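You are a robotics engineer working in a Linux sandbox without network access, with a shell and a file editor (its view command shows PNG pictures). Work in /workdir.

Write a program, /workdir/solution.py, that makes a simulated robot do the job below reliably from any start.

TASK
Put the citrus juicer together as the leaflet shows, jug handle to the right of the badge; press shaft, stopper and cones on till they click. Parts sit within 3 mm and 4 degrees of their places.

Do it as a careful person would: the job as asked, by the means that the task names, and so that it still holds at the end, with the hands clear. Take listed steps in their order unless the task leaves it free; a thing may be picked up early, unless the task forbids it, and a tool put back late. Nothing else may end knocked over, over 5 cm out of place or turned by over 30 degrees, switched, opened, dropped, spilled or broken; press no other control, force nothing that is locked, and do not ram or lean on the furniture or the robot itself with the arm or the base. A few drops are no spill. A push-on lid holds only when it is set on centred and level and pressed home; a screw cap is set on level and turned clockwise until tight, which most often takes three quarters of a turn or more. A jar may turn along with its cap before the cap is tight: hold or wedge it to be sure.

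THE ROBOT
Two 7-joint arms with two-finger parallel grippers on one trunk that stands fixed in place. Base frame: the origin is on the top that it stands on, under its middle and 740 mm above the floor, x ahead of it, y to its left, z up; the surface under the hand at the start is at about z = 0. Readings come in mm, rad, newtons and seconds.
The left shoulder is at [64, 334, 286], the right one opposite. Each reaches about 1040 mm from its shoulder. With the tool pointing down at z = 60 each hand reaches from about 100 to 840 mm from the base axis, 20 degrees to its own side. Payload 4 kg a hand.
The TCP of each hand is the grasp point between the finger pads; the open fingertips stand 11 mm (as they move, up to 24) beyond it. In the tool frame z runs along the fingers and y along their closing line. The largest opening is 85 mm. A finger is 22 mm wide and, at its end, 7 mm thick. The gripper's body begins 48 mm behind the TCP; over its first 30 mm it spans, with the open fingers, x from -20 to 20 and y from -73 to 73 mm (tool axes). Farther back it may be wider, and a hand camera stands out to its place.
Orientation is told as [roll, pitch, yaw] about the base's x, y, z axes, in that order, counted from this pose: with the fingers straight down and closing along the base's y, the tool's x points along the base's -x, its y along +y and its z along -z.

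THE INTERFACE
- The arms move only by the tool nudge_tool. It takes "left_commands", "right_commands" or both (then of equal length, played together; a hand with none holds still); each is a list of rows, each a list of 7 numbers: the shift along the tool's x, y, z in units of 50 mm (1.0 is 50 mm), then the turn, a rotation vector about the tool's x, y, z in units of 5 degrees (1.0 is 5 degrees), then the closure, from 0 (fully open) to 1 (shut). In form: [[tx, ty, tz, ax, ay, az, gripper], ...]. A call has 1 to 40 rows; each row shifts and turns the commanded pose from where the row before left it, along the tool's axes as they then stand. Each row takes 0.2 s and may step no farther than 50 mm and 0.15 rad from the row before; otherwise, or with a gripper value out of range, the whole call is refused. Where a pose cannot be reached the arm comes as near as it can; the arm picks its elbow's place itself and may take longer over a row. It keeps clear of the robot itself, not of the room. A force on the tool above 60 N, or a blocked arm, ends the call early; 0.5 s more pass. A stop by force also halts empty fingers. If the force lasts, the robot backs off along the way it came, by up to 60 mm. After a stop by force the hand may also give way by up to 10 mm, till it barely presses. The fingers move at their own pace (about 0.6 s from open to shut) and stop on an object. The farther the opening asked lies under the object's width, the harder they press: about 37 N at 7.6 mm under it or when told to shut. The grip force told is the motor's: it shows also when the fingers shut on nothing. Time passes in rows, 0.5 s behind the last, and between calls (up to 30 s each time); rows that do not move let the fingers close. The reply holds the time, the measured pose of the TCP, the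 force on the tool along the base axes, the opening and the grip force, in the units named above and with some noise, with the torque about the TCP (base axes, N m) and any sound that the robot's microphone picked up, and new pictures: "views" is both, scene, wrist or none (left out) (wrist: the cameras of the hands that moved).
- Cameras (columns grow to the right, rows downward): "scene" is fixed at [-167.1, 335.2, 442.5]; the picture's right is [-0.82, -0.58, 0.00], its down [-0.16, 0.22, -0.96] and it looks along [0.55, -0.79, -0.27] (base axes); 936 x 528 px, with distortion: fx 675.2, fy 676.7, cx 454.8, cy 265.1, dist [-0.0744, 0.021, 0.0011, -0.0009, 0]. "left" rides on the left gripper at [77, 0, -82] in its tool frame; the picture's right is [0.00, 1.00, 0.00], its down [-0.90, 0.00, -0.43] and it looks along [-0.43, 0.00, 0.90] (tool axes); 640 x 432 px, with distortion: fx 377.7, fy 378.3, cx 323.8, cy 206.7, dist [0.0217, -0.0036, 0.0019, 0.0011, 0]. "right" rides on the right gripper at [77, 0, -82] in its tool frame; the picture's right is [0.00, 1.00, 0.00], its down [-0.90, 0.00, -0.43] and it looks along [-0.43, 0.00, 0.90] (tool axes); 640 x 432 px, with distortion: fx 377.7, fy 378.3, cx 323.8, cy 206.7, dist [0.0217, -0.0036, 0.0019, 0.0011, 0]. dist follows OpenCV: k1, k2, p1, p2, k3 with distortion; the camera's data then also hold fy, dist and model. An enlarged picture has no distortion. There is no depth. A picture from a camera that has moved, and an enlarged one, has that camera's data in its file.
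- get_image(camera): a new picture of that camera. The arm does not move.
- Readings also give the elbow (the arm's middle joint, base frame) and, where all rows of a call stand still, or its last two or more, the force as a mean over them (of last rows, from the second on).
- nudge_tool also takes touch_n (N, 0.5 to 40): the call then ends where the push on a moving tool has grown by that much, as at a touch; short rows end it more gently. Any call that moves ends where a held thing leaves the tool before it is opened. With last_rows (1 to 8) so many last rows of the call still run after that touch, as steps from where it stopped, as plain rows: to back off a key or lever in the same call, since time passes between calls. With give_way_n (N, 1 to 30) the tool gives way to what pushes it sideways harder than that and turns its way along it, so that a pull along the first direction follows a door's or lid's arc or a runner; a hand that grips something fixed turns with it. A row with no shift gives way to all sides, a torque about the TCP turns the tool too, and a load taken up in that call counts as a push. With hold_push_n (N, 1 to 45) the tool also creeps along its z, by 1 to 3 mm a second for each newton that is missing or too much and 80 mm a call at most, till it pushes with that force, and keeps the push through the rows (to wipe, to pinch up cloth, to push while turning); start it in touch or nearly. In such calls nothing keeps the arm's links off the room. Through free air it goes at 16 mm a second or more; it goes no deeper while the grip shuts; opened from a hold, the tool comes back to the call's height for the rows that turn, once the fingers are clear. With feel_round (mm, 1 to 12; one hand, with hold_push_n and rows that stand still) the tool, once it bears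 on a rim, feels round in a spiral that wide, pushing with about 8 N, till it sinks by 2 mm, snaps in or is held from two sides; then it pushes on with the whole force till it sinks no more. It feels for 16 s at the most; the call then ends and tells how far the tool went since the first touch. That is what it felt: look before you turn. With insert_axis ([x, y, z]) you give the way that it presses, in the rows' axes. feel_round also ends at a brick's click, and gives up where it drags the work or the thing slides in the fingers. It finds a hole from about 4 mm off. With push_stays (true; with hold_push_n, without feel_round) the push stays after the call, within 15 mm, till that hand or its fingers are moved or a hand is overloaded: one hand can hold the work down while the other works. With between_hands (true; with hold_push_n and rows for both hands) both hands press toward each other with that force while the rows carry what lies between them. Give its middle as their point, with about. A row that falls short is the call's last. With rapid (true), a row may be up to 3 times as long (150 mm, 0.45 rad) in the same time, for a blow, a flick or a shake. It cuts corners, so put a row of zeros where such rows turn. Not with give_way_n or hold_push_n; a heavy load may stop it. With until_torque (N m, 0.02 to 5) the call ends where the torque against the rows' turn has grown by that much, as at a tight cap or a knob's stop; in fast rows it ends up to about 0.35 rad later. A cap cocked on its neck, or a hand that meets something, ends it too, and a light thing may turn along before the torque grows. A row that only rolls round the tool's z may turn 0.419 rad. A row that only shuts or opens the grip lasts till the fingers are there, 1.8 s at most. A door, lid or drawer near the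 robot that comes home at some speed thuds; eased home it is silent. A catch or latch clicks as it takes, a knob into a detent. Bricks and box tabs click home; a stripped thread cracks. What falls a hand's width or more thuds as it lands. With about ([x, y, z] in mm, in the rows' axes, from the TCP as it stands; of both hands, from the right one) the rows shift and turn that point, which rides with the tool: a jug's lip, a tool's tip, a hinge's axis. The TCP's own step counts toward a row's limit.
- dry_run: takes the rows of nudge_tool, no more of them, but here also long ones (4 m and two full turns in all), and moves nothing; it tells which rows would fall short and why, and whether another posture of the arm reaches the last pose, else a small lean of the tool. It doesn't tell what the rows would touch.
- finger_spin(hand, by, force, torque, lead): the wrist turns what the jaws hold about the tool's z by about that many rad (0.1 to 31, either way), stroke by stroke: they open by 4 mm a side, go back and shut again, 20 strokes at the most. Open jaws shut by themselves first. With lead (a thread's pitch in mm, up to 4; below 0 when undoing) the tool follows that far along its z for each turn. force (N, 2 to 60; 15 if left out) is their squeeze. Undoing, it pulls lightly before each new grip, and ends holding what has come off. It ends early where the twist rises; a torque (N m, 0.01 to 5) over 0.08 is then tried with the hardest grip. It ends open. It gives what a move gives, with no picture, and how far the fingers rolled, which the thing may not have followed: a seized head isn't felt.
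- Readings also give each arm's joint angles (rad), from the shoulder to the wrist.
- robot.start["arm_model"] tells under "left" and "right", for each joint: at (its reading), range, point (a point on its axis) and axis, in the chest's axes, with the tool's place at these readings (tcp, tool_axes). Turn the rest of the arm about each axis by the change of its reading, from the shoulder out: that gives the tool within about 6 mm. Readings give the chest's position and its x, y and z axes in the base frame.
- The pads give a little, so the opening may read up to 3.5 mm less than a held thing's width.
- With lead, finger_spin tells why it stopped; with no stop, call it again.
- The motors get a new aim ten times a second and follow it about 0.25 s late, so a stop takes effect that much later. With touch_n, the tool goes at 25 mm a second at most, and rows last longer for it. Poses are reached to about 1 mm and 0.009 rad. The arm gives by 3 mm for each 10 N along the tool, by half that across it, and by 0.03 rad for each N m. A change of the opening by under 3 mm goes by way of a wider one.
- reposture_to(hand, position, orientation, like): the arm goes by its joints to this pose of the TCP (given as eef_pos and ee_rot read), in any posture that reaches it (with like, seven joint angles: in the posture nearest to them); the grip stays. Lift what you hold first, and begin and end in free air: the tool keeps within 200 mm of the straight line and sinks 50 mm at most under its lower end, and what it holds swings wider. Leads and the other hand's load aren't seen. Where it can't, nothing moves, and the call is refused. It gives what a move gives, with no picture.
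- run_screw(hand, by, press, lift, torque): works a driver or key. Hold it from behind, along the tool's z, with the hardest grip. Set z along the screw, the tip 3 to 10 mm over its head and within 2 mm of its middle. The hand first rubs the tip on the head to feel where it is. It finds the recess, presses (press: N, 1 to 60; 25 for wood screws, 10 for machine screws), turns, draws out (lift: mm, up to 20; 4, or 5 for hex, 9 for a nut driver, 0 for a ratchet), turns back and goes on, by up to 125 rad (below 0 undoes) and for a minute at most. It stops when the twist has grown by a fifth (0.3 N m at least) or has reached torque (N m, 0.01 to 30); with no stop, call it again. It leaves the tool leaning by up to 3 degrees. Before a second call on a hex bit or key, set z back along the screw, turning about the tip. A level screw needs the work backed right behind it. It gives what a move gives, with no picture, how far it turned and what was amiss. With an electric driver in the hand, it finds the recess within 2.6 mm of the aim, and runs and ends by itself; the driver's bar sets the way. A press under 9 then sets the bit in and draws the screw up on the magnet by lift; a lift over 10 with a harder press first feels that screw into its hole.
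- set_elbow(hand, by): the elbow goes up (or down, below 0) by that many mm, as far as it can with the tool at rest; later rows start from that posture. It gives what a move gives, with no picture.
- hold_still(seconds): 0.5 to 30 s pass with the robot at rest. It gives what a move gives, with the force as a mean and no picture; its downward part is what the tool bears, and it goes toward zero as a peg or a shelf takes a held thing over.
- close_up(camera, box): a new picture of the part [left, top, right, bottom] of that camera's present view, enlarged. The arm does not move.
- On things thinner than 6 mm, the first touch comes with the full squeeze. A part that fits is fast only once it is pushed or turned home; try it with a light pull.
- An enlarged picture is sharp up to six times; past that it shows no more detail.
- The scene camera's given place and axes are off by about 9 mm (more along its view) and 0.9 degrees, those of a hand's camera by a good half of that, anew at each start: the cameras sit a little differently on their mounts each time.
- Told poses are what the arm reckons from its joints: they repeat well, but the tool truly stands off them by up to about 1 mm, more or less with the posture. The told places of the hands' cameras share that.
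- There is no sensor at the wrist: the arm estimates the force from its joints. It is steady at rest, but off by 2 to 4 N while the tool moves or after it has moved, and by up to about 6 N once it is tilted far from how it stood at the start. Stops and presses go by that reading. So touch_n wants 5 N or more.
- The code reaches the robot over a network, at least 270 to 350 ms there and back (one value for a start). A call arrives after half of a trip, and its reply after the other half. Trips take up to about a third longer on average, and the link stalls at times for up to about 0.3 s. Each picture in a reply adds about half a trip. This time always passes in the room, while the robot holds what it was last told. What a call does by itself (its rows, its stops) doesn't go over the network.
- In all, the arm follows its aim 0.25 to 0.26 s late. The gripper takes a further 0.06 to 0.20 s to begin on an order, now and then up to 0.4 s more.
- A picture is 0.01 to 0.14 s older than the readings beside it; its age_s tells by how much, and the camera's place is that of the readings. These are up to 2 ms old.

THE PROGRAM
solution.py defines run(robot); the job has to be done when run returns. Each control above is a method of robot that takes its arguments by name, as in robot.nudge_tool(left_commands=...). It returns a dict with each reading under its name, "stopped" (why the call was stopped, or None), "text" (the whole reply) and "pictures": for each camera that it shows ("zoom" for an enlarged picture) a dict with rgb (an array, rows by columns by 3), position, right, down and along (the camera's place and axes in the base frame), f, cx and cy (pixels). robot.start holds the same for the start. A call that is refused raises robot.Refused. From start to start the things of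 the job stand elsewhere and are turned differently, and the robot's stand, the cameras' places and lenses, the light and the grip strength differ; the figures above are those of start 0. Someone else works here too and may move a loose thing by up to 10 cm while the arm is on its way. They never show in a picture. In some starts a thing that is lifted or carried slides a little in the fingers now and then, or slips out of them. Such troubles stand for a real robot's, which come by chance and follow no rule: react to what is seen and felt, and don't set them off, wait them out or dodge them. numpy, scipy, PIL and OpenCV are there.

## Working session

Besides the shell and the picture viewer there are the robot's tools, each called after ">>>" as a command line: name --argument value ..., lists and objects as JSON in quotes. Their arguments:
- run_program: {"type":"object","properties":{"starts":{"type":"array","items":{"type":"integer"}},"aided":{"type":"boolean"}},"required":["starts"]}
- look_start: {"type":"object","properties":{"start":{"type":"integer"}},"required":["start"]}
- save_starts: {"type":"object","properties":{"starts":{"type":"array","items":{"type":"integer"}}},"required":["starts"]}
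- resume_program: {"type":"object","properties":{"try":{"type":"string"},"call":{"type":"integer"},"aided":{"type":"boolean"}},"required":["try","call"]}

Start 0 reads:
time: 0.0
left_eef_pos: [457.7, -39.7, 372.1]
left_ee_rot: [0.0, 0.0, -0.002]
left_ft_force: [0.0, 0.0, 0.0]
left_wrist_torque: [0.0, 0.0, 0.0]
left_width: 85.2
left_gripper_force: 0.0
left_joint angles: [0.766, 0.583, 0.047, 0.846, -0.026, 1.714, 2.412]
left_elbow: [230.9, 172.9, 636.9]
right_eef_pos: [208.8, -781.8, 296.9]
right_ee_rot: [-0.002, 0.0, -0.002]
right_ft_force: [0.0, 0.0, 0.0]
right_wrist_torque: [0.0, 0.0, 0.0]
right_width: 85.2
right_gripper_force: 0.1
right_joint angles: [-0.955, 0.426, 0.466, 1.382, -0.19, 1.377, -1.719]
right_elbow: [157.2, -478.0, 667.8]
chest position: [-0.1, -0.1, 285.9]
chest axes: [[1.0, -0.0004, 0.0], [0.0004, 1.0, 0.0], [0.0, 0.0, 1.0]]
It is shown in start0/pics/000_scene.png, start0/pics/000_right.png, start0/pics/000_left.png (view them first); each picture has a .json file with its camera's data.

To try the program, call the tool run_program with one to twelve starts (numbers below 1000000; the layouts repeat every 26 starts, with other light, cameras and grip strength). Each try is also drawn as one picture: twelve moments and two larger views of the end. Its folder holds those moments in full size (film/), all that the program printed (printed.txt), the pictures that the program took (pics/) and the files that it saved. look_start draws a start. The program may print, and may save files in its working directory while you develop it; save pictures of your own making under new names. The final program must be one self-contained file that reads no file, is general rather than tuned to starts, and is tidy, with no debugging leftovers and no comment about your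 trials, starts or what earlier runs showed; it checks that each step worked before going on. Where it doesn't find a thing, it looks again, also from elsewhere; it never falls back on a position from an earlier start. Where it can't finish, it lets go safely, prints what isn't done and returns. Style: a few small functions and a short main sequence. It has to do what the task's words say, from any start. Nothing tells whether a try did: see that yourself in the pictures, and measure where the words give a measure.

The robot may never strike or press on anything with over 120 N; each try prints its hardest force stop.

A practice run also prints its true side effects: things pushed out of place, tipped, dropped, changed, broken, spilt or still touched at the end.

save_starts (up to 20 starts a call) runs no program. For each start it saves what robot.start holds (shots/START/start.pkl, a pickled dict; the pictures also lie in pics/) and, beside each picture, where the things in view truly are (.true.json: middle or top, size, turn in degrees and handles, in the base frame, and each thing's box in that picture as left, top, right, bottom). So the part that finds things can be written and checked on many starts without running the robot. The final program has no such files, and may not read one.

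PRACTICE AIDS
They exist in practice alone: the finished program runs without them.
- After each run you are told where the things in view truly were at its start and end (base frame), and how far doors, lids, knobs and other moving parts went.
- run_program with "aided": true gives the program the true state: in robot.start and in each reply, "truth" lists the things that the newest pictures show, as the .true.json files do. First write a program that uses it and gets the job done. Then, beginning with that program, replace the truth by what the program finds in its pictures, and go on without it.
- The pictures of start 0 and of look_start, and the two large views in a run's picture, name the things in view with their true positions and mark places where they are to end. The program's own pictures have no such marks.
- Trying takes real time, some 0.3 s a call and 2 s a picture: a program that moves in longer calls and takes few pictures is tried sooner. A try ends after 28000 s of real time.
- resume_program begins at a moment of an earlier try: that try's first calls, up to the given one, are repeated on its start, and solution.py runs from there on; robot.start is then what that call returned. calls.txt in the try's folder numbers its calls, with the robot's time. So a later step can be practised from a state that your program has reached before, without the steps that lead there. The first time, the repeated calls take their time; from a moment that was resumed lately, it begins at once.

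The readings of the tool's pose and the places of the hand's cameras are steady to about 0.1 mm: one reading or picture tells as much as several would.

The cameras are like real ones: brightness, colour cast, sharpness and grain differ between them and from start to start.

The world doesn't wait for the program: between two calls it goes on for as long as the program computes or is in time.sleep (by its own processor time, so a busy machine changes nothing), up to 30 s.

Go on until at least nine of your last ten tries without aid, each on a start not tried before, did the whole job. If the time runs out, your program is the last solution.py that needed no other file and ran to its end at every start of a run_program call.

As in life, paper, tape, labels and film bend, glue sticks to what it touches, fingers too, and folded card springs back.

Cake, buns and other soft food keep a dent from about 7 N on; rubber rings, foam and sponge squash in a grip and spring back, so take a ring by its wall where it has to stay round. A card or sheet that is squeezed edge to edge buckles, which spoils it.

```bash
cd /workdir; ls -laR . | head -50; cat start0/pics/*.json; nproc; python3 -c "import cv2,scipy,numpy;print(cv2.__version__,scipy.__version__,numpy.__version__)"
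```

```text
.:
total 16
drwxr-xr-x  4 agent agent 4096 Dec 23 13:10 .
drwxr-xr-x 22 root  root  4096 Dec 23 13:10 ..
drwxr-xr-x  2 agent agent 4096 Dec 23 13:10 pics
drwxr-xr-x  3 agent agent 4096 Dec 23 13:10 start0

./pics:
total 8
drwxr-xr-x 2 agent agent 4096 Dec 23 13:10 .
drwxr-xr-x 4 agent agent 4096 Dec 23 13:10 ..

./start0:
total 12
drwxr-xr-x 3 agent agent 4096 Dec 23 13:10 .
drwxr-xr-x 4 agent agent 4096 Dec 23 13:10 ..
drwxr-xr-x 2 agent agent 4096 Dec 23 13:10 pics

./start0/pics:
total 1236
drwxr-xr-x 2 agent agent   4096 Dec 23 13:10 .
drwxr-xr-x 3 agent agent   4096 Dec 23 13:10 ..
-rw-r--r-- 1 agent agent    266 Jan  1  1970 000_left.json
-rw-r--r-- 1 agent agent 322676 Jan  1  1970 000_left.png
-rw-r--r-- 1 agent agent    268 Jan  1  1970 000_right.json
-rw-r--r-- 1 agent agent 305959 Jan  1  1970 000_right.png
-rw-r--r-- 1 agent agent    271 Jan  1  1970 000_scene.json
-rw-r--r-- 1 agent agent 614124 Jan  1  1970 000_scene.png
{"position": [380.5, -39.7, 453.5], "right": [0.0019, 1.0, 0.001], "down": [0.9034, -0.0021, 0.4287], "along": [0.4287, 0.0, -0.9034], "f": 377.7, "cx": 323.8, "cy": 206.7, "fy": 378.3, "dist": [0.0217, -0.0036, 0.0019, 0.0011, 0], "model": "radial", "age_s": 0.034}{"position": [132.1, -780.9, 377.5], "right": [0.0023, 1.0, 0.0], "down": [0.9029, -0.0019, 0.4299], "along": [0.4299, -0.001, -0.9029], "f": 377.7, "cx": 323.8, "cy": 206.7, "fy": 378.3, "dist": [0.0217, -0.0036, 0.0019, 0.0011, 0], "model": "radial", "age_s": 0.024}{"position": [-167.1, 335.2, 442.5], "right": [-0.818, -0.5753, 0.0], "down": [-0.157, 0.2233, -0.962], "along": [0.5534, -0.7869, -0.273], "f": 675.2, "cx": 454.8, "cy": 265.1, "fy": 676.7, "dist": [-0.0744, 0.021, 0.0011, -0.0009, 0], "model": "radial", "age_s": 0.043}2
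4.12.0 1.16.1 2.3.5
```

View /workdir/start0/pics/000_scene.png

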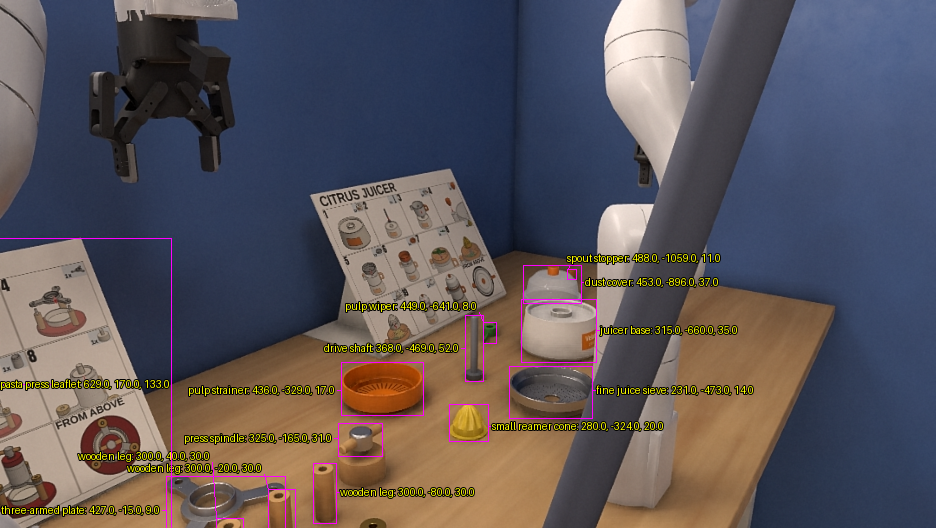

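View /workdir/start0/pics/000_right.png

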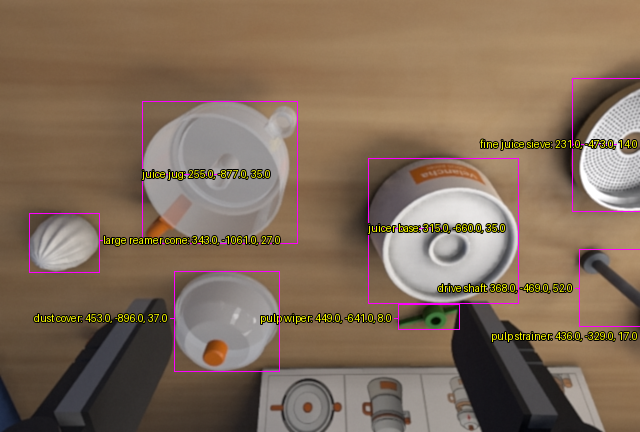

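View /workdir/start0/pics/000_left.png

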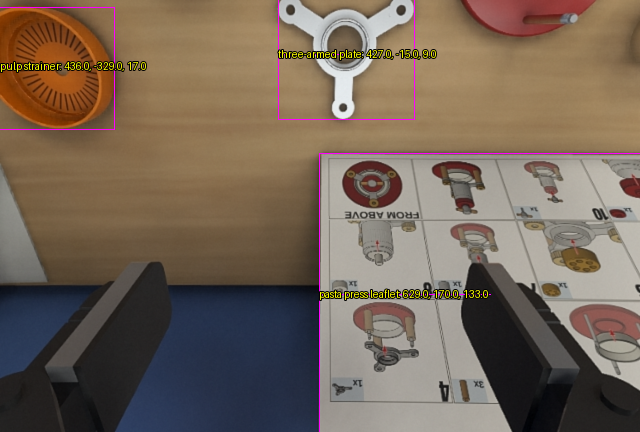

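>>> save_starts --starts '[0,1,2,3,4,5,6,7,8,9,10,11,12]'

```text
shots/0: start.pkl, pics/000_scene.true.json, pics/000_right.true.json, pics/000_left.true.json
shots/1: start.pkl, pics/000_scene.true.json, pics/000_right.true.json, pics/000_left.true.json
shots/2: start.pkl, pics/000_scene.true.json, pics/000_right.true.json, pics/000_left.true.json
shots/3: start.pkl, pics/000_scene.true.json, pics/000_right.true.json, pics/000_left.true.json
shots/4: start.pkl, pics/000_scene.true.json, pics/000_right.true.json, pics/000_left.true.json
shots/5: start.pkl, pics/000_scene.true.json, pics/000_right.true.json, pics/000_left.true.json
shots/6: start.pkl, pics/000_scene.true.json, pics/000_right.true.json, pics/000_left.true.json
shots/7: start.pkl, pics/000_scene.true.json, pics/000_right.true.json, pics/000_left.true.json
shots/8: start.pkl, pics/000_scene.true.json, pics/000_right.true.json, pics/000_left.true.json
shots/9: start.pkl, pics/000_scene.true.json, pics/000_right.true.json, pics/000_left.true.json
shots/10: start.pkl, pics/000_scene.true.json, pics/000_right.true.json, pics/000_left.true.json
shots/11: start.pkl, pics/000_scene.true.json, pics/000_right.true.json, pics/000_left.true.json
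shots/12: start.pkl, pics/000_scene.true.json, pics/000_right.true.json, pics/000_left.true.json
```

>>> look_start --start 1

```text
time: 0.0
left_eef_pos: [362.1, 102.2, 372.6]
left_ee_rot: [-0.004, 0.0, -0.005]
left_ft_force: [0.0, 0.0, 0.0]
left_wrist_torque: [0.0, 0.0, 0.0]
left_width: 85.2
left_gripper_force: 0.1
left_joint angles: [0.297, 0.176, -0.422, 1.47, 0.07, 1.508, 2.428]
left_elbow: [130.0, 315.1, 700.9]
right_eef_pos: [456.3, -294.0, 344.5]
right_ee_rot: [0.004, 0.002, 0.0]
right_ft_force: [0.0, 0.0, 0.0]
right_wrist_torque: [0.0, 0.0, 0.0]
right_width: 85.2
right_gripper_force: 0.1
right_joint angles: [-0.764, 0.548, -1.426, 1.475, 0.538, 1.576, 2.51]
right_elbow: [206.9, -486.0, 648.1]
chest position: [0.0, -0.0, 285.8]
chest axes: [[1.0, -0.0004, 0.0], [0.0004, 1.0, 0.0], [0.0, 0.0, 1.0]]
pictures: runs/002_start1/pics/000_scene.png, runs/002_start1/pics/000_right.png, runs/002_start1/pics/000_left.png
```

>>> save_starts --starts '[13,14,15,16,17,18,19,20,21,22,23,24,25]'

```text
shots/13: start.pkl, pics/000_scene.true.json, pics/000_right.true.json, pics/000_left.true.json
shots/14: start.pkl, pics/000_scene.true.json, pics/000_right.true.json, pics/000_left.true.json
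shots/15: start.pkl, pics/000_scene.true.json, pics/000_right.true.json, pics/000_left.true.json
shots/16: start.pkl, pics/000_scene.true.json, pics/000_right.true.json, pics/000_left.true.json
shots/17: start.pkl, pics/000_scene.true.json, pics/000_right.true.json, pics/000_left.true.json
shots/18: start.pkl, pics/000_scene.true.json, pics/000_right.true.json, pics/000_left.true.json
shots/19: start.pkl, pics/000_scene.true.json, pics/000_right.true.json, pics/000_left.true.json
shots/20: start.pkl, pics/000_scene.true.json, pics/000_right.true.json, pics/000_left.true.json
shots/21: start.pkl, pics/000_scene.true.json, pics/000_right.true.json, pics/000_left.true.json
shots/22: start.pkl, pics/000_scene.true.json, pics/000_right.true.json, pics/000_left.true.json
shots/23: start.pkl, pics/000_scene.true.json, pics/000_right.true.json, pics/000_left.true.json
shots/24: start.pkl, pics/000_scene.true.json, pics/000_right.true.json, pics/000_left.true.json
shots/25: start.pkl, pics/000_scene.true.json, pics/000_right.true.json, pics/000_left.true.json
```

```bash
cd /workdir; ls shots/0/pics; for f in shots/0/pics/*.true.json; do echo $f; cat $f; echo; done; python3 -c "
import pickle
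s=pickle.load(open('shots/0/start.pkl','rb'))
for k,v in s.items():
    if k=='pictures':
        for c,p in v.items(): print(c,{a:(b if a!='rgb' else b.shape) for a,b in p.items()})
    else: print(k,repr(v))
"
```

```text
000_left.json
000_left.png
000_left.true.json
000_right.json
000_right.png
000_right.true.json
000_scene.json
000_scene.png
000_scene.true.json
shots/0/pics/000_left.true.json
{"time_s": 0.0, "things": [{"name": "juicer base", "centre": [315.0, -660.0, 35.0], "size": [138.0, 138.0, 70.0], "yaw": -90.0, "tilt": 0, "foot_top_z": [0.0, 70.0]}, {"name": "juice jug", "centre": [255.0, -877.0, 35.0], "size": [188.0, 120.0, 70.0], "yaw": -50.0, "tilt": 0, "foot_top_z": [0.0, 70.0], "handles": [[309.0, -944.0, 41.0]]}, {"name": "fine juice sieve", "centre": [231.0, -473.0, 14.0], "size": [126.0, 126.0, 27.0], "yaw": -3.0, "tilt": 0, "foot_top_z": [0.0, 27.0]}, {"name": "pulp strainer", "centre": [436.0, -329.0, 17.0], "size": [118.0, 118.0, 34.0], "yaw": 73.0, "tilt": 0, "foot_top_z": [0.0, 34.0], "box": [-11, 7, 114, 129]}, {"name": "pulp wiper", "centre": [449.0, -641.0, 8.0], "size": [90.0, 26.0, 16.0], "yaw": 110.0, "tilt": 0, "foot_top_z": [0.0, 16.0]}, {"name": "dust cover", "centre": [453.0, -896.0, 37.0], "size": [126.0, 126.0, 73.0], "yaw": -97.0, "tilt": 0, "foot_top_z": [0.0, 73.0]}, {"name": "drive shaft", "centre": [368.0, -469.0, 52.0], "size": [28.0, 28.0, 104.0], "yaw": 125.0, "tilt": 0, "foot_top_z": [0.0, 104.0]}, {"name": "spout stopper", "centre": [488.0, -1059.0, 11.0], "size": [22.0, 22.0, 22.0], "yaw": -55.0, "tilt": 0, "foot_top_z": [0.0, 22.0]}, {"name": "small reamer cone", "centre": [280.0, -324.0, 20.0], "size": [52.0, 52.0, 40.0], "yaw": 166.0, "tilt": 0, "foot_top_z": [0.0, 40.0]}, {"name": "large reamer cone", "centre": [343.0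, -1061.0, 27.0], "size": [58.0, 58.0, 53.0], "yaw": 62.0, "tilt": 0, "foot_top_z": [0.0, 53.0]}, {"name": "three-armed plate", "centre": [427.0, -15.0, 9.0], "size": [139.0, 125.0, 18.0], "yaw": -90.0, "tilt": 0, "foot_top_z": [0.0, 18.0], "box": [278, -5, 414, 119]}, {"name": "press spindle", "centre": [325.0, -165.0, 31.0], "size": [66.0, 27.0, 55.0], "yaw": -90.0, "tilt": 0, "foot_top_z": [3.0, 58.0]}, {"name": "wooden leg", "centre": [300.0, -20.0, 30.0], "size": [22.0, 21.0, 60.0], "yaw": -90.0, "tilt": 0, "foot_top_z": [0.0, 60.0]}, {"name": "wooden leg", "centre": [300.0, -80.0, 30.0], "size": [22.0, 21.0, 60.0], "yaw": -90.0, "tilt": 0, "foot_top_z": [0.0, 60.0]}, {"name": "wooden leg", "centre": [300.0, 40.0, 30.0], "size": [22.0, 21.0, 60.0], "yaw": -90.0, "tilt": 0, "foot_top_z": [0.0, 60.0]}, {"name": "pasta press leaflet", "centre": [629.0, 170.0, 133.0], "size": [420.0, 193.0, 265.0], "yaw": -90.0, "tilt": 0, "foot_top_z": [0.0, 265.0], "box": [319, 153, 662, 438]}]}
shots/0/pics/000_right.true.json
{"time_s": 0.0, "things": [{"name": "juicer base", "centre": [315.0, -660.0, 35.0], "size": [138.0, 138.0, 70.0], "yaw": -90.0, "tilt": 0, "foot_top_z": [0.0, 70.0], "box": [368, 158, 518, 303]}, {"name": "juice jug", "centre": [255.0, -877.0, 35.0], "size": [188.0, 120.0, 70.0], "yaw": -50.0, "tilt": 0, "foot_top_z": [0.0, 70.0], "handles": [[309.0, -944.0, 41.0]], "box": [142, 101, 297, 243]}, {"name": "fine juice sieve", "centre": [231.0, -473.0, 14.0], "size": [126.0, 126.0, 27.0], "yaw": -3.0, "tilt": 0, "foot_top_z": [0.0, 27.0], "box": [572, 78, 660, 211]}, {"name": "pulp strainer", "centre": [436.0, -329.0, 17.0], "size": [118.0, 118.0, 34.0], "yaw": 73.0, "tilt": 0, "foot_top_z": [0.0, 34.0], "box": [644, 293, 661, 349]}, {"name": "pulp wiper", "centre":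 [449.0, -641.0, 8.0], "size": [90.0, 26.0, 16.0], "yaw": 110.0, "tilt": 0, "foot_top_z": [0.0, 16.0], "box": [398, 304, 459, 329]}, {"name": "dust cover", "centre": [453.0, -896.0, 37.0], "size": [126.0, 126.0, 73.0], "yaw": -97.0, "tilt": 0, "foot_top_z": [0.0, 73.0], "box": [174, 271, 279, 371]}, {"name": "drive shaft", "centre": [368.0, -469.0, 52.0], "size": [28.0, 28.0, 104.0], "yaw": 125.0, "tilt": 0, "foot_top_z": [0.0, 104.0], "box": [579, 249, 661, 326]}, {"name": "spout stopper", "centre": [488.0, -1059.0, 11.0], "size": [22.0, 22.0, 22.0], "yaw": -55.0, "tilt": 0, "foot_top_z": [0.0, 22.0]}, {"name": "small reamer cone", "centre": [280.0, -324.0, 20.0], "size": [52.0, 52.0, 40.0], "yaw": 166.0, "tilt": 0, "foot_top_z": [0.0, 40.0]}, {"name": "large reamer cone", "centre": [343.0, -1061.0, 27.0], "size": [58.0, 58.0, 53.0], "yaw": 62.0, "tilt": 0, "foot_top_z": [0.0, 53.0], "box": [29, 213, 99, 272]}, {"name": "three-armed plate", "centre": [427.0, -15.0, 9.0], "size": [139.0, 125.0, 18.0], "yaw": -90.0, "tilt": 0, "foot_top_z": [0.0, 18.0]}, {"name": "press spindle", "centre": [325.0, -165.0, 31.0], "size": [66.0, 27.0, 55.0], "yaw": -90.0, "tilt": 0, "foot_top_z": [3.0, 58.0]}, {"name": "wooden leg", "centre": [300.0, -20.0, 30.0], "size": [22.0, 21.0, 60.0], "yaw": -90.0, "tilt": 0, "foot_top_z": [0.0, 60.0]}, {"name": "wooden leg", "centre": [300.0, -80.0, 30.0], "size": [22.0, 21.0, 60.0], "yaw": -90.0, "tilt": 0, "foot_top_z": [0.0, 60.0]}, {"name": "wooden leg", "centre": [300.0, 40.0, 30.0], "size": [22.0, 21.0, 60.0], "yaw": -90.0, "tilt": 0, "foot_top_z": [0.0, 60.0]}, {"name": "pasta press leaflet", "centre": [629.0, 170.0, 133.0], "size": [420.0, 193.0, 265.0], "yaw": -90.0, "tilt": 0, "foot_top_z": [0.0, 265.0]}]}
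shots/0/pics/000_scene.true.json
{"time_s": 0.0, "things": [{"name": "juicer base", "centre": [315.0, -660.0, 35.0], "size": [138.0, 138.0, 70.0], "yaw": -90.0, "tilt": 0, "foot_top_z": [0.0, 70.0], "box": [521, 299, 596, 362]}, {"name": "juice jug", "centre": [255.0, -877.0, 35.0], "size": [188.0, 120.0, 70.0], "yaw": -50.0, "tilt": 0, "foot_top_z": [0.0, 70.0], "handles": [[309.0, -944.0, 41.0]]}, {"name": "fine juice sieve", "centre": [231.0, -473.0, 14.0], "size": [126.0, 126.0, 27.0], "yaw": -3.0, "tilt": 0, "foot_top_z": [0.0, 27.0], "box": [509, 366, 592, 418]}, {"name": "pulp strainer", "centre": [436.0, -329.0, 17.0], "size": [118.0, 118.0, 34.0], "yaw": 73.0, "tilt": 0, "foot_top_z": [0.0, 34.0], "box": [341, 362, 423, 415]}, {"name": "pulp wiper", "centre": [449.0, -641.0, 8.0], "size": [90.0, 26.0, 16.0], "yaw": 110.0, "tilt": 0, "foot_top_z": [0.0, 16.0], "box": [483, 322, 496, 343]}, {"name": "dust cover", "centre": [453.0, -896.0, 37.0], "size": [126.0, 126.0, 73.0], "yaw": -97.0, "tilt": 0, "foot_top_z": [0.0, 73.0], "box": [523, 265, 581, 303]}, {"name": "drive shaft", "centre": [368.0, -469.0, 52.0], "size": [28.0, 28.0, 104.0], "yaw": 125.0, "tilt": 0, "foot_top_z": [0.0, 104.0], "box": [465, 315, 483, 381]}, {"name": "spout stopper", "centre": [488.0, -1059.0, 11.0], "size": [22.0, 22.0, 22.0], "yaw": -55.0, "tilt": 0, "foot_top_z": [0.0, 22.0], "box": [567, 269, 576, 279]}, {"name": "small reamer cone", "centre": [280.0, -324.0, 20.0], "size": [52.0, 52.0, 40.0], "yaw": 166.0, "tilt": 0, "foot_top_z": [0.0, 40.0], "box": [449, 404, 488, 441]}, {"name": "large reamer cone", "centre": [343.0, -1061.0, 27.0], "size": [58.0, 58.0, 53.0], "yaw": 62.0, "tilt": 0, "foot_top_z": [0.0, 53.0]}, {"name": "three-armed plate", "centre": [427.0, -15.0, 9.0], "size":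 [139.0, 125.0, 18.0], "yaw": -90.0, "tilt": 0, "foot_top_z": [0.0, 18.0], "box": [166, 476, 285, 547]}, {"name": "press spindle", "centre": [325.0, -165.0, 31.0], "size": [66.0, 27.0, 55.0], "yaw": -90.0, "tilt": 0, "foot_top_z": [3.0, 58.0], "box": [338, 423, 382, 456]}, {"name": "wooden leg", "centre": [300.0, -20.0, 30.0], "size": [22.0, 21.0, 60.0], "yaw": -90.0, "tilt": 0, "foot_top_z": [0.0, 60.0], "box": [268, 489, 295, 547]}, {"name": "wooden leg", "centre": [300.0, -80.0, 30.0], "size": [22.0, 21.0, 60.0], "yaw": -90.0, "tilt": 0, "foot_top_z": [0.0, 60.0], "box": [313, 463, 336, 523]}, {"name": "wooden leg", "centre": [300.0, 40.0, 30.0], "size": [22.0, 21.0, 60.0], "yaw": -90.0, "tilt": 0, "foot_top_z": [0.0, 60.0], "box": [216, 518, 243, 546]}, {"name": "pasta press leaflet", "centre": [629.0, 170.0, 133.0], "size": [420.0, 193.0, 265.0], "yaw": -90.0, "tilt": 0, "foot_top_z": [0.0, 265.0], "box": [-36, 238, 171, 535]}]}
stopped None
text 'time: 0.0\nleft_eef_pos: [457.7, -39.7, 372.1]\nleft_ee_rot: [0.0, 0.0, -0.002]\nleft_ft_force: [0.0, 0.0, 0.0]\nleft_wrist_torque: [0.0, 0.0, 0.0]\nleft_width: 85.2\nleft_gripper_force: 0.0\nleft_joint angles: [0.766, 0.583, 0.047, 0.846, -0.026, 1.714, 2.412]\nleft_elbow: [230.9, 172.9, 636.9]\nright_eef_pos: [208.8, -781.8, 296.9]\nright_ee_rot: [-0.002, 0.0, -0.002]\nright_ft_force: [0.0, 0.0, 0.0]\nright_wrist_torque: [0.0, 0.0, 0.0]\nright_width: 85.2\nright_gripper_force: 0.1\nright_joint angles: [-0.955, 0.426, 0.466, 1.382, -0.19, 1.377, -1.719]\nright_elbow: [157.2, -478.0, 667.8]\nchest position: [-0.1, -0.1, 285.9]\nchest axes: [[1.0, -0.0004, 0.0], [0.0004, 1.0, 0.0], [0.0, 0.0, 1.0]]'
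time 0.0
left_eef_pos [457.7, -39.7, 372.1]
left_ee_rot [0.0, 0.0, -0.002]
left_ft_force [0.0, 0.0, 0.0]
left_wrist_torque [0.0, 0.0, 0.0]
left_width 85.2
left_gripper_force 0.0
left_joint angles [0.766, 0.583, 0.047, 0.846, -0.026, 1.714, 2.412]
left_elbow [230.9, 172.9, 636.9]
right_eef_pos [208.8, -781.8, 296.9]
right_ee_rot [-0.002, 0.0, -0.002]
right_ft_force [0.0, 0.0, 0.0]
right_wrist_torque [0.0, 0.0, 0.0]
right_width 85.2
right_gripper_force 0.1
right_joint angles [-0.955, 0.426, 0.466, 1.382, -0.19, 1.377, -1.719]
right_elbow [157.2, -478.0, 667.8]
chest position [-0.1, -0.1, 285.9]
chest axes [[1.0, -0.0004, 0.0], [0.0004, 1.0, 0.0], [0.0, 0.0, 1.0]]
scene {'position': array([-167.1,  335.2,  442.5]), 'right': array([-0.818 , -0.5753,  0.    ]), 'down': array([-0.157 ,  0.2233, -0.962 ]), 'along': array([ 0.5534, -0.7869, -0.273 ]), 'f': 675.2, 'cx': 454.8, 'cy': 265.1, 'fy': 676.7, 'dist': array([-0.0744,  0.021 ,  0.0011, -0.0009,  0.    ]), 'model': 'radial', 'age_s': 0.043, 'rgb': (528, 936, 3)}
right {'position': array([ 132.1, -780.9,  377.5]), 'right': array([0.0023, 1.    , 0.    ]), 'down': array([ 0.9029, -0.0019,  0.4299]), 'along': array([ 0.4299, -0.001 , -0.9029]), 'f': 377.7, 'cx': 323.8, 'cy': 206.7, 'fy': 378.3, 'dist': array([ 0.0217, -0.0036,  0.0019,  0.0011,  0.    ]), 'model': 'radial', 'age_s': 0.024, 'rgb': (432, 640, 3)}
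left {'position': array([380.5, -39.7, 453.5]), 'right': array([0.0019, 1.    , 0.001 ]), 'down': array([ 0.9034, -0.0021,  0.4287]), 'along': array([ 0.4287,  0.    , -0.9034]), 'f': 377.7, 'cx': 323.8, 'cy': 206.7, 'fy': 378.3, 'dist': array([ 0.0217, -0.0036,  0.0019,  0.0011,  0.    ]), 'model': 'radial', 'age_s': 0.034, 'rgb': (432, 640, 3)}
arm_model {'left': {'at': [0.76655, 0.58242, 0.04782, 0.84631, -0.02705, 1.71356, 2.41222], 'range': [[-3.05433, 3.05433], [-2.19911, 2.19911], [-3.05433, 3.05433], [0.03491, 2.53073], [-3.05433, 3.05433], [-2.04204, 2.04204], [-3.05433, 3.05433]], 'point': [[60.0, 330.0, -128.3], [63.7, 333.9, 0.0], [151.5, 258.2, 175.7], [230.6, 173.2, 351.2], [380.1, 30.8, 380.7], [458.1, -39.3, 395.7], [457.9, -39.5, 228.3]], 'axis': [[0.0, 0.0, -1.0], [0.6936, 0.7203, 0.0], [0.3963, -0.3816, 0.8351], [0.664, 0.7472, 0.0263], [0.7374, -0.6603, 0.142], [0.6671, 0.7449, -0.0004], [-0.0005, -0.0001, -1.0]], 'slides': [False, False, False, False, False, False, False], 'tcp': [457.8, -39.5, 86.2], 'tool_axes': [[-1.0, 0.001, 0.0005], [0.001, 1.0, -0.0001], [-0.0005, -0.0001, -1.0]]}, 'right': {'at': [-0.95539, 0.42569, 0.4667, 1.38248, -0.19094, 1.37654, -1.71985], 'range': [[-3.05433, 3.05433], [-2.19911, 2.19911], [-3.05433, 3.05433], [0.03491, 2.53073], [-3.05433, 3.05433], [-2.04204, 2.04204], [-3.05433, 3.05433]], 'point': [[60.0, -330.0, -128.3], [55.6, -333.1, 0.0], [100.6, -407.7, 191.6], [156.9, -477.5, 382.1], [193.3, -678.7, 340.9], [208.8, -781.5, 320.6], [209.1, -781.6, 153.1]], 'axis': [[0.0, 0.0, 1.0], [0.8165, 0.5773, 0.0], [-0.2384, 0.3372, -0.9107], [0.9658, 0.181, -0.1858], [-0.145, 0.9707, 0.1918], [0.989, 0.1477, 0.0005], [-0.0007, 0.0011, 1.0]], 'slides': [False, False, False, False, False, False, False], 'tcp': [209.2, -781.8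, 11.1], 'tool_axes': [[-1.0, 0.0007, -0.0007], [0.0007, 1.0, -0.0011], [0.0007, -0.0011, -1.0]]}}
```

View /workdir/runs/002_start1/pics/000_scene.png

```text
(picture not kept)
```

```bash
cd /workdir; mkdir -p dev; cat > dev/tab.py <<'E'
import json,pickle,glob,numpy as np
import cv2
names=["juicer base","juice jug","fine juice sieve","pulp strainer","pulp wiper","dust cover","drive shaft","spout stopper","small reamer cone","large reamer cone","juicer leaflet"]
tiles=[]
alln=set()
for s in range(26):
    T={}
    L=[]
    for c in ['left','right','scene']:
        for t in json.load(open(f'shots/{s}/pics/000_{c}.true.json'))['things']:
            T[t['name']]=t; L.append(t); alln.add(t['name'])
    st=pickle.load(open(f'shots/{s}/start.pkl','rb'))
    print(s,'L',st['left_eef_pos'],st['left_ee_rot'],'R',st['right_eef_pos'],st['right_ee_rot'],'cam',st['pictures']['scene']['position'],st['pictures']['scene']['along'])
    print('   ',' | '.join(f"{n.split()[-2][:2]+n.split()[-1][:4]} {T[n]['centre'][0]:.0f},{T[n]['centre'][1]:.0f},{T[n]['yaw']:.0f}" for n in names if n in T))
    if s<3: print([(n,T[n]['size']) for n in names if n in T])
    im=np.full((300,600,3),255,np.uint8)
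    P=lambda x,y:(int(300-y/4),int(260-x/4))
    for t in L:
        x,y,_=t['centre'];a,b,_=t['size'];w=np.radians(t['yaw'])
        pts=[P(x+np.cos(w)*i*a/2-np.sin(w)*j*b/2,y+np.sin(w)*i*a/2+np.cos(w)*j*b/2) for i,j in[(1,1),(1,-1),(-1,-1),(-1,1)]]
        col=(0,0,255) if t['name'] in names else (150,150,150)
        if a==b: cv2.circle(im,P(x,y),int(a/8),col)
        else: cv2.polylines(im,[np.array(pts)],True,col)
        if t['name'] in names: cv2.putText(im,t['name'].split()[-1][:3],P(x,y),0,.35,(0,0,0))
    for y in(334,-334): cv2.circle(im,P(64,y),12,(255,0,0),2)
    cv2.putText(im,str(s),(5,20),0,.7,(0,0,0))
    tiles.append(im[50:])
tiles+= [tiles[0]*0]
cv2.imwrite('dev/lay.png',np.vstack([np.hstack(tiles[i:i+3]) for i in range(0,27,3)]))
print(alln)
E
python3 dev/tab.py
```

```text
0 L [457.7, -39.7, 372.1] [0.0, 0.0, -0.002] R [208.8, -781.8, 296.9] [-0.002, 0.0, -0.002] cam [-167.1  335.2  442.5] [ 0.5534 -0.7869 -0.273 ]
    jubase 315,-660,-90 | jujug 255,-877,-50 | jusiev 231,-473,-3 | pustra 436,-329,73 | puwipe 449,-641,110 | ducove 453,-896,-97 | drshaf 368,-469,125 | spstop 488,-1059,-55 | recone 280,-324,166 | recone 343,-1061,62
[('juicer base', [138.0, 138.0, 70.0]), ('juice jug', [188.0, 120.0, 70.0]), ('fine juice sieve', [126.0, 126.0, 27.0]), ('pulp strainer', [118.0, 118.0, 34.0]), ('pulp wiper', [90.0, 26.0, 16.0]), ('dust cover', [126.0, 126.0, 73.0]), ('drive shaft', [28.0, 28.0, 104.0]), ('spout stopper', [22.0, 22.0, 22.0]), ('small reamer cone', [52.0, 52.0, 40.0]), ('large reamer cone', [58.0, 58.0, 53.0])]
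1 L [362.1, 102.2, 372.6] [-0.004, 0.0, -0.005] R [456.3, -294.0, 344.5] [0.004, 0.002, 0.0] cam [ 86.1 767.6 448.7] [ 0.3729 -0.8688 -0.3259]
    jubase 273,-177,-115 | jujug 217,-454,96 | jusiev 250,20,144 | pustra 457,195,-139 | puwipe 434,-170,-83 | ducove 438,-377,-106 | drshaf 305,211,130 | spstop 461,79,13 | recone 423,-30,-81 | recone 479,-534,-24 | juleaf 629,-160,-90
[('juicer base', [138.0, 138.0, 70.0]), ('juice jug', [188.0, 120.0, 70.0]), ('fine juice sieve', [126.0, 126.0, 27.0]), ('pulp strainer', [118.0, 118.0, 34.0]), ('pulp wiper', [90.0, 26.0, 16.0]), ('dust cover', [126.0, 126.0, 73.0]), ('drive shaft', [28.0, 28.0, 104.0]), ('spout stopper', [22.0, 22.0, 22.0]), ('small reamer cone', [52.0, 52.0, 40.0]), ('large reamer cone', [58.0, 58.0, 53.0]), ('juicer leaflet', [420.0, 193.0, 265.0])]
2 L [459.8, -22.7, 374.1] [-0.001, -0.002, 0.002] R [449.2, -437.4, 354.9] [0.0, -0.002, 0.0] cam [-646.6   39.3  362.2] [ 0.9693 -0.1343 -0.206 ]
    jubase 214,-204,-50 | jujug 325,-416,178 | jusiev 131,-60,-45 | pustra 204,211,-142 | puwipe 372,-70,25 | ducove 492,-241,72 | drshaf 331,-161,-154 | spstop 513,-390,175 | recone 120,89,-135 | recone 633,-334,-46 | juleaf 487,49,-45
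[('juicer base', [138.0, 138.0, 70.0]), ('juice jug', [188.0, 120.0, 70.0]), ('fine juice sieve', [126.0, 126.0, 27.0]), ('pulp strainer', [118.0, 118.0, 34.0]), ('pulp wiper', [90.0, 26.0, 16.0]), ('dust cover', [126.0, 126.0, 73.0]), ('drive shaft', [28.0, 28.0, 104.0]), ('spout stopper', [22.0, 22.0, 22.0]), ('small reamer cone', [52.0, 52.0, 40.0]), ('large reamer cone', [58.0, 58.0, 53.0]), ('juicer leaflet', [420.0, 193.0, 265.0])]
3 L [430.8, 616.7, 319.5] [0.0, -0.001, -0.002] R [372.7, 53.3, 330.3] [-0.002, 0.003, -0.003] cam [  2.6 994.2 541.4] [ 0.3359 -0.8255 -0.4536]
    jubase 212,129,-156 | jujug 133,-121,91 | jusiev 216,422,79 | pustra 394,302,-89 | puwipe 375,150,58 | ducove 337,-71,-56 | drshaf 341,409,33 | spstop 288,307,-158 | recone 542,373,149 | recone 464,-233,18 | juleaf 579,90,-90
4 L [485.2, 244.5, 311.2] [0.0, 0.0, 0.0] R [438.4, -138.0, 297.7] [-0.001, 0.002, 0.0] cam [ 63.1 696.7 536.7] [ 0.2194 -0.8498 -0.4793]
    jubase 337,-177,87 | jusiev 145,58,-83 | pustra 365,82,-92 | puwipe 460,-58,-179 | ducove 458,-391,-91 | drshaf 456,187,38 | spstop 303,-16,144 | recone 343,203,-54 | juleaf 629,-160,-90
5 L [459.5, -11.1, 373.0] [0.0, 0.0, -0.002] R [61.9, -676.6, 367.2] [0.0, 0.0, 0.0] cam [-210.5  674.   607.6] [ 0.369  -0.8757 -0.3114]
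    jubase 268,-689,-95 | jujug 154,-948,109 | jusiev 297,-517,-96 | pustra 466,-409,-133 | puwipe 493,-684,-87 | ducove 399,-911,-117 | drshaf 409,-608,169 | spstop 387,-790,156 | recone 209,-394,116 | recone 301,-1166,-69
6 L [455.9, -55.0, 372.4] [0.0, 0.0, -0.002] R [430.7, -503.5, 354.3] [0.0, -0.002, 0.0] cam [-418.1  631.8  638.9] [ 0.5665 -0.7288 -0.3846]
    jubase 316,-367,-87 | jujug 262,-554,12 | jusiev 181,-137,94 | pustra 397,-146,-53 | puwipe 448,-371,-103 | ducove 452,-570,-83 | drshaf 436,-456,-78 | spstop 525,-740,143 | recone 313,6,170 | juleaf 634,-356,-89
7 L [540.8, -51.3, 291.2] [0.0, 0.0, 0.0] R [375.0, -440.2, 355.6] [0.0, 0.0, 0.002] cam [-910.6   55.6  523. ] [ 0.9394 -0.1604 -0.303 ]
    jubase 232,-242,-48 | jujug 339,-403,-44 | jusiev 106,-137,131 | pustra 158,96,-19 | puwipe 380,-156,56 | ducove 490,-267,-48 | drshaf 165,-57,126 | spstop 415,-513,167 | recone 5,-214,-143 | recone 625,-449,155 | juleaf 500,-20,-45
8 L [455.9, -61.5, 372.2] [0.0, 0.0, -0.002] R [403.5, -451.7, 299.7] [0.0, 0.0, -0.002] cam [-167.1  289.4  504.3] [ 0.5529 -0.7087 -0.4383]
    jubase 358,-379,-73 | jujug 111,-525,-64 | jusiev 200,-149,141 | pustra 390,-183,-115 | puwipe 483,-391,-96 | ducove 628,-638,164 | drshaf 225,-346,-126 | spstop 495,-542,-84 | recone 473,-37,-158 | recone 472,-746,177 | juleaf 625,-270,-91
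9 L [365.5, 88.5, 337.6] [-0.002, -0.002, 0.0] R [465.6, -280.3, 363.1] [0.0, -0.002, 0.0] cam [-581.6    3.4  471.5] [ 0.925  -0.1339 -0.3555]
    jubase 279,-189,-46 | jujug 317,-447,-126 | jusiev 126,-92,-71 | pustra 214,60,-37 | puwipe 342,-40,70 | ducove 463,-251,-63 | drshaf 227,223,140 | spstop 424,-89,-130 | recone 98,173,0 | recone 580,-478,-30 | juleaf 452,85,-45
10 L [437.1, 431.4, 311.7] [0.0, 0.0, -0.003] R [375.7, 20.5, 345.5] [0.001, 0.0, -0.002] cam [-271.  1574.1  436.5] [ 0.356  -0.9181 -0.1741]
    jubase 285,79,-69 | jujug 176,-135,-177 | jusiev 208,339,107 | pustra 457,248,-85 | puwipe 444,-9,-1 | ducove 425,-193,-99 | drshaf 436,115,95 | spstop 438,48,-58 | recone 367,386,-153 | recone 338,-325,-92 | juleaf 638,68,-91
11 L [429.1, 163.8, 345.7] [0.0, 0.0, -0.003] R [474.9, -264.7, 263.7] [0.0, -0.002, -0.002] cam [ -13.9   44.2 1050.9] [ 0.2852 -0.1285 -0.9498]
    jubase 309,-164,-89 | jujug 322,-566,-7 | jusiev 181,12,52 | pustra 442,56,-108 | puwipe 488,-214,107 | ducove 305,-391,151 | drshaf 330,115,8 | spstop 463,-385,68 | recone 406,195,41 | recone 560,-489,9 | juleaf 630,-175,-90
12 L [457.1, -47.8, 373.2] [0.0, 0.0, 0.0] R [206.4, -781.6, 286.7] [0.0, 0.0, 0.0] cam [-957.4 1281.9  749.1] [ 0.5463 -0.7921 -0.2722]
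    jubase 207,-546,-176 | jujug 210,-804,52 | jusiev 290,-374,5 | pustra 446,-333,-82 | puwipe 455,-500,-105 | ducove 423,-784,-112 | drshaf 341,-624,148 | spstop 474,-655,10 | recone 277,-241,-140 | recone 252,-1009,-32
13 L [421.4, 519.0, 324.5] [0.0, 0.0, 0.0] R [374.3, 36.8, 328.3] [0.0, 0.0, -0.002] cam [-359.1 1158.9  465. ] [ 0.5482 -0.7965 -0.2549]
    jubase 272,48,-76 | jujug 201,-145,160 | jusiev 245,269,105 | pustra 432,271,-85 | puwipe 466,60,52 | ducove 406,-222,-78 | drshaf 412,145,159 | spstop 478,-25,144 | recone 364,401,67 | juleaf 629,40,-90
14 L [543.3, -17.1, 302.0] [0.0, 0.0, 0.0] R [467.4, -534.7, 320.0] [0.0, 0.0, -0.002] cam [-475.2  598.4  432.4] [ 0.6192 -0.7477 -0.24  ]
    jubase 277,-510,3 | jujug 108,-701,79 | jusiev 249,-117,-95 | pustra 349,-317,-174 | puwipe 420,-473,-165 | ducove 437,-631,-93 | drshaf 463,-309,-64 | spstop 244,-384,167 | recone 377,-138,-33 | recone 469,-752,-87 | juleaf 633,-431,-90
15 L [417.0, 523.2, 272.0] [0.0, 0.003, 0.001] R [375.8, 18.7, 288.8] [0.0, 0.0, -0.002] cam [-109.9  900.8  501.2] [ 0.4213 -0.8251 -0.3764]
    jubase 313,41,-91 | jusiev 139,184,-158 | pustra 450,197,-82 | puwipe 291,174,38 | ducove 402,-118,-84 | drshaf 434,48,-101 | spstop 476,-241,-80 | recone 407,339,135 | recone 418,-308,-161 | juleaf 632,32,-90
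16 L [429.7, 429.9, 269.5] [0.0, 0.002, 0.0] R [376.1, 8.2, 303.5] [-0.002, -0.001, 0.0] cam [ -77.6  117.9 1116.1] [ 0.2472 -0.1093 -0.9628]
    jubase 175,-13,-115 | jujug 208,-310,-88 | jusiev 181,210,17 | pustra 345,209,-86 | puwipe 365,80,-93 | ducove 360,-215,-90 | drshaf 351,-34,-116 | spstop 203,-177,137 | recone 314,362,67 | recone 310,-460,-23 | juleaf 538,-29,-91
17 L [403.7, 438.0, 285.8] [0.0, -0.002, -0.002] R [375.8, -12.4, 360.5] [0.0, 0.0, 0.0] cam [-800.1  939.8  513.2] [ 0.7574 -0.5979 -0.2623]
    jubase 215,40,-90 | jujug 169,-158,-127 | jusiev 45,167,-105 | pustra 254,305,-82 | puwipe 335,46,87 | ducove 356,-154,-89 | drshaf 390,16,-175 | spstop 87,10,-168 | recone 401,404,25 | recone 383,-334,-29 | juleaf 533,56,-91
18 L [377.1, 510.9, 365.6] [0.002, -0.001, -0.002] R [373.1, 51.4, 241.6] [-0.002, 0.0, -0.002] cam [-261.8 1270.5  488.8] [ 0.3739 -0.8822 -0.2862]
    jubase 230,94,-102 | jujug 192,-137,-156 | jusiev 253,325,-174 | pustra 401,312,-91 | puwipe 403,38,-82 | ducove 392,-95,-86 | spstop 384,174,148 | recone 354,463,-31 | juleaf 579,90,-90
19 L [456.8, -51.5, 363.1] [0.0, 0.002, 0.0] R [338.1, -523.1, 347.4] [0.0, 0.0, 0.0] cam [-672.5 1073.2  551.6] [ 0.5777 -0.7853 -0.2226]
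    jubase 299,-356,-96 | jujug 204,-666,53 | jusiev 184,-97,143 | pustra 409,-140,-170 | puwipe 227,-234,-6 | ducove 460,-565,-90 | drshaf 337,-475,-168 | spstop 486,-426,-134 | recone 502,32,47 | recone 379,-728,11 | juleaf 637,-329,-89
20 L [392.1, 513.0, 308.4] [0.0, 0.0, 0.0] R [451.0, 87.3, 302.6] [0.001, 0.0, 0.0] cam [-86.5 968.5 442.6] [ 0.3978 -0.8556 -0.3312]
    jubase 239,99,-174 | jujug 246,-101,-170 | jusiev 199,302,18 | pustra 405,282,-59 | puwipe 448,59,-18 | ducove 451,-121,-97 | drshaf 366,109,-47 | spstop 524,-289,-86 | recone 403,420,-26 | recone 338,-259,-113 | juleaf 634,21,-91
21 L [459.5, -14.3, 373.2] [-0.002, 0.0, 0.0] R [433.2, -525.7, 359.2] [0.0, 0.0, 0.0] cam [-1417.3    71.2   490.7] [ 0.974  -0.1266 -0.1881]
    jubase 210,-245,-40 | jujug 319,-437,119 | jusiev 92,-117,150 | pustra 233,229,-109 | puwipe 344,-111,114 | ducove 492,-251,-70 | drshaf 260,6,95 | spstop 359,-303,101 | recone 113,132,78 | recone 599,-342,94 | juleaf 487,49,-45
22 L [504.7, 200.8, 264.8] [0.0, 0.0, 0.0] R [438.0, -139.1, 332.6] [0.002, 0.0, 0.0] cam [-833.  2209.   944.1] [ 0.4291 -0.855  -0.2914]
    jubase 267,-168,111 | jujug 280,-419,112 | jusiev 261,45,170 | pustra 434,64,-90 | puwipe 405,-75,105 | ducove 460,-365,-90 | drshaf 462,180,169 | spstop 494,-170,137 | recone 311,174,-149 | recone 318,-593,126 | juleaf 634,-130,-91
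23 L [369.4, -70.1, 373.0] [0.0, 0.0, -0.002] R [167.3, -662.0, 337.2] [0.002, 0.0, 0.0] cam [-171.4  270.6  460.1] [ 0.5516 -0.7841 -0.2845]
    jubase 289,-672,161 | jujug 255,-951,103 | jusiev 234,-478,-116 | pustra 411,-455,-91 | puwipe 461,-619,-105 | ducove 440,-858,-102 | drshaf 350,-287,144 | spstop 216,-788,-6 | recone 443,-307,-3 | recone 482,-1008,-85
24 L [480.7, 538.8, 320.1] [-0.002, -0.002, 0.002] R [376.1, 12.5, 282.5] [0.0, 0.0, 0.0] cam [ -82.2 1239.8  623.4] [ 0.3587 -0.852  -0.3814]
    jubase 322,61,-89 | jujug 288,-133,85 | jusiev 271,365,-58 | pustra 440,310,-90 | puwipe 424,1,90 | ducove 443,-150,-82 | drshaf 434,171,70 | spstop 316,200,69 | recone 551,385,-163 | recone 496,-316,-68 | juleaf 629,90,-90
25 L [458.4, -38.9, 372.2] [0.0, 0.0, 0.0] R [169.6, -662.6, 365.3] [0.0, 0.0, 0.0] cam [-176.6  317.9  390.2] [ 0.5764 -0.7872 -0.2193]
    jubase 315,-658,-87 | jujug 183,-893,94 | jusiev 226,-471,-178 | pustra 535,-323,97 | puwipe 446,-737,-92 | ducove 366,-890,109 | drshaf 433,-596,75 | spstop 481,-943,123 | recone 341,-314,83 | recone 252,-1039,93
{'spout stopper', 'small reamer cone', 'pulp wiper', 'drive shaft', 'pulp strainer', 'juice jug', 'pasta press base', 'thumb nut', 'large reamer cone', 'wooden leg', 'juicer leaflet', 'spindle holder', 'pasta press leaflet', 'juicer base', 'three-armed plate', 'press spindle', 'fine juice sieve', 'dust cover'}
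```

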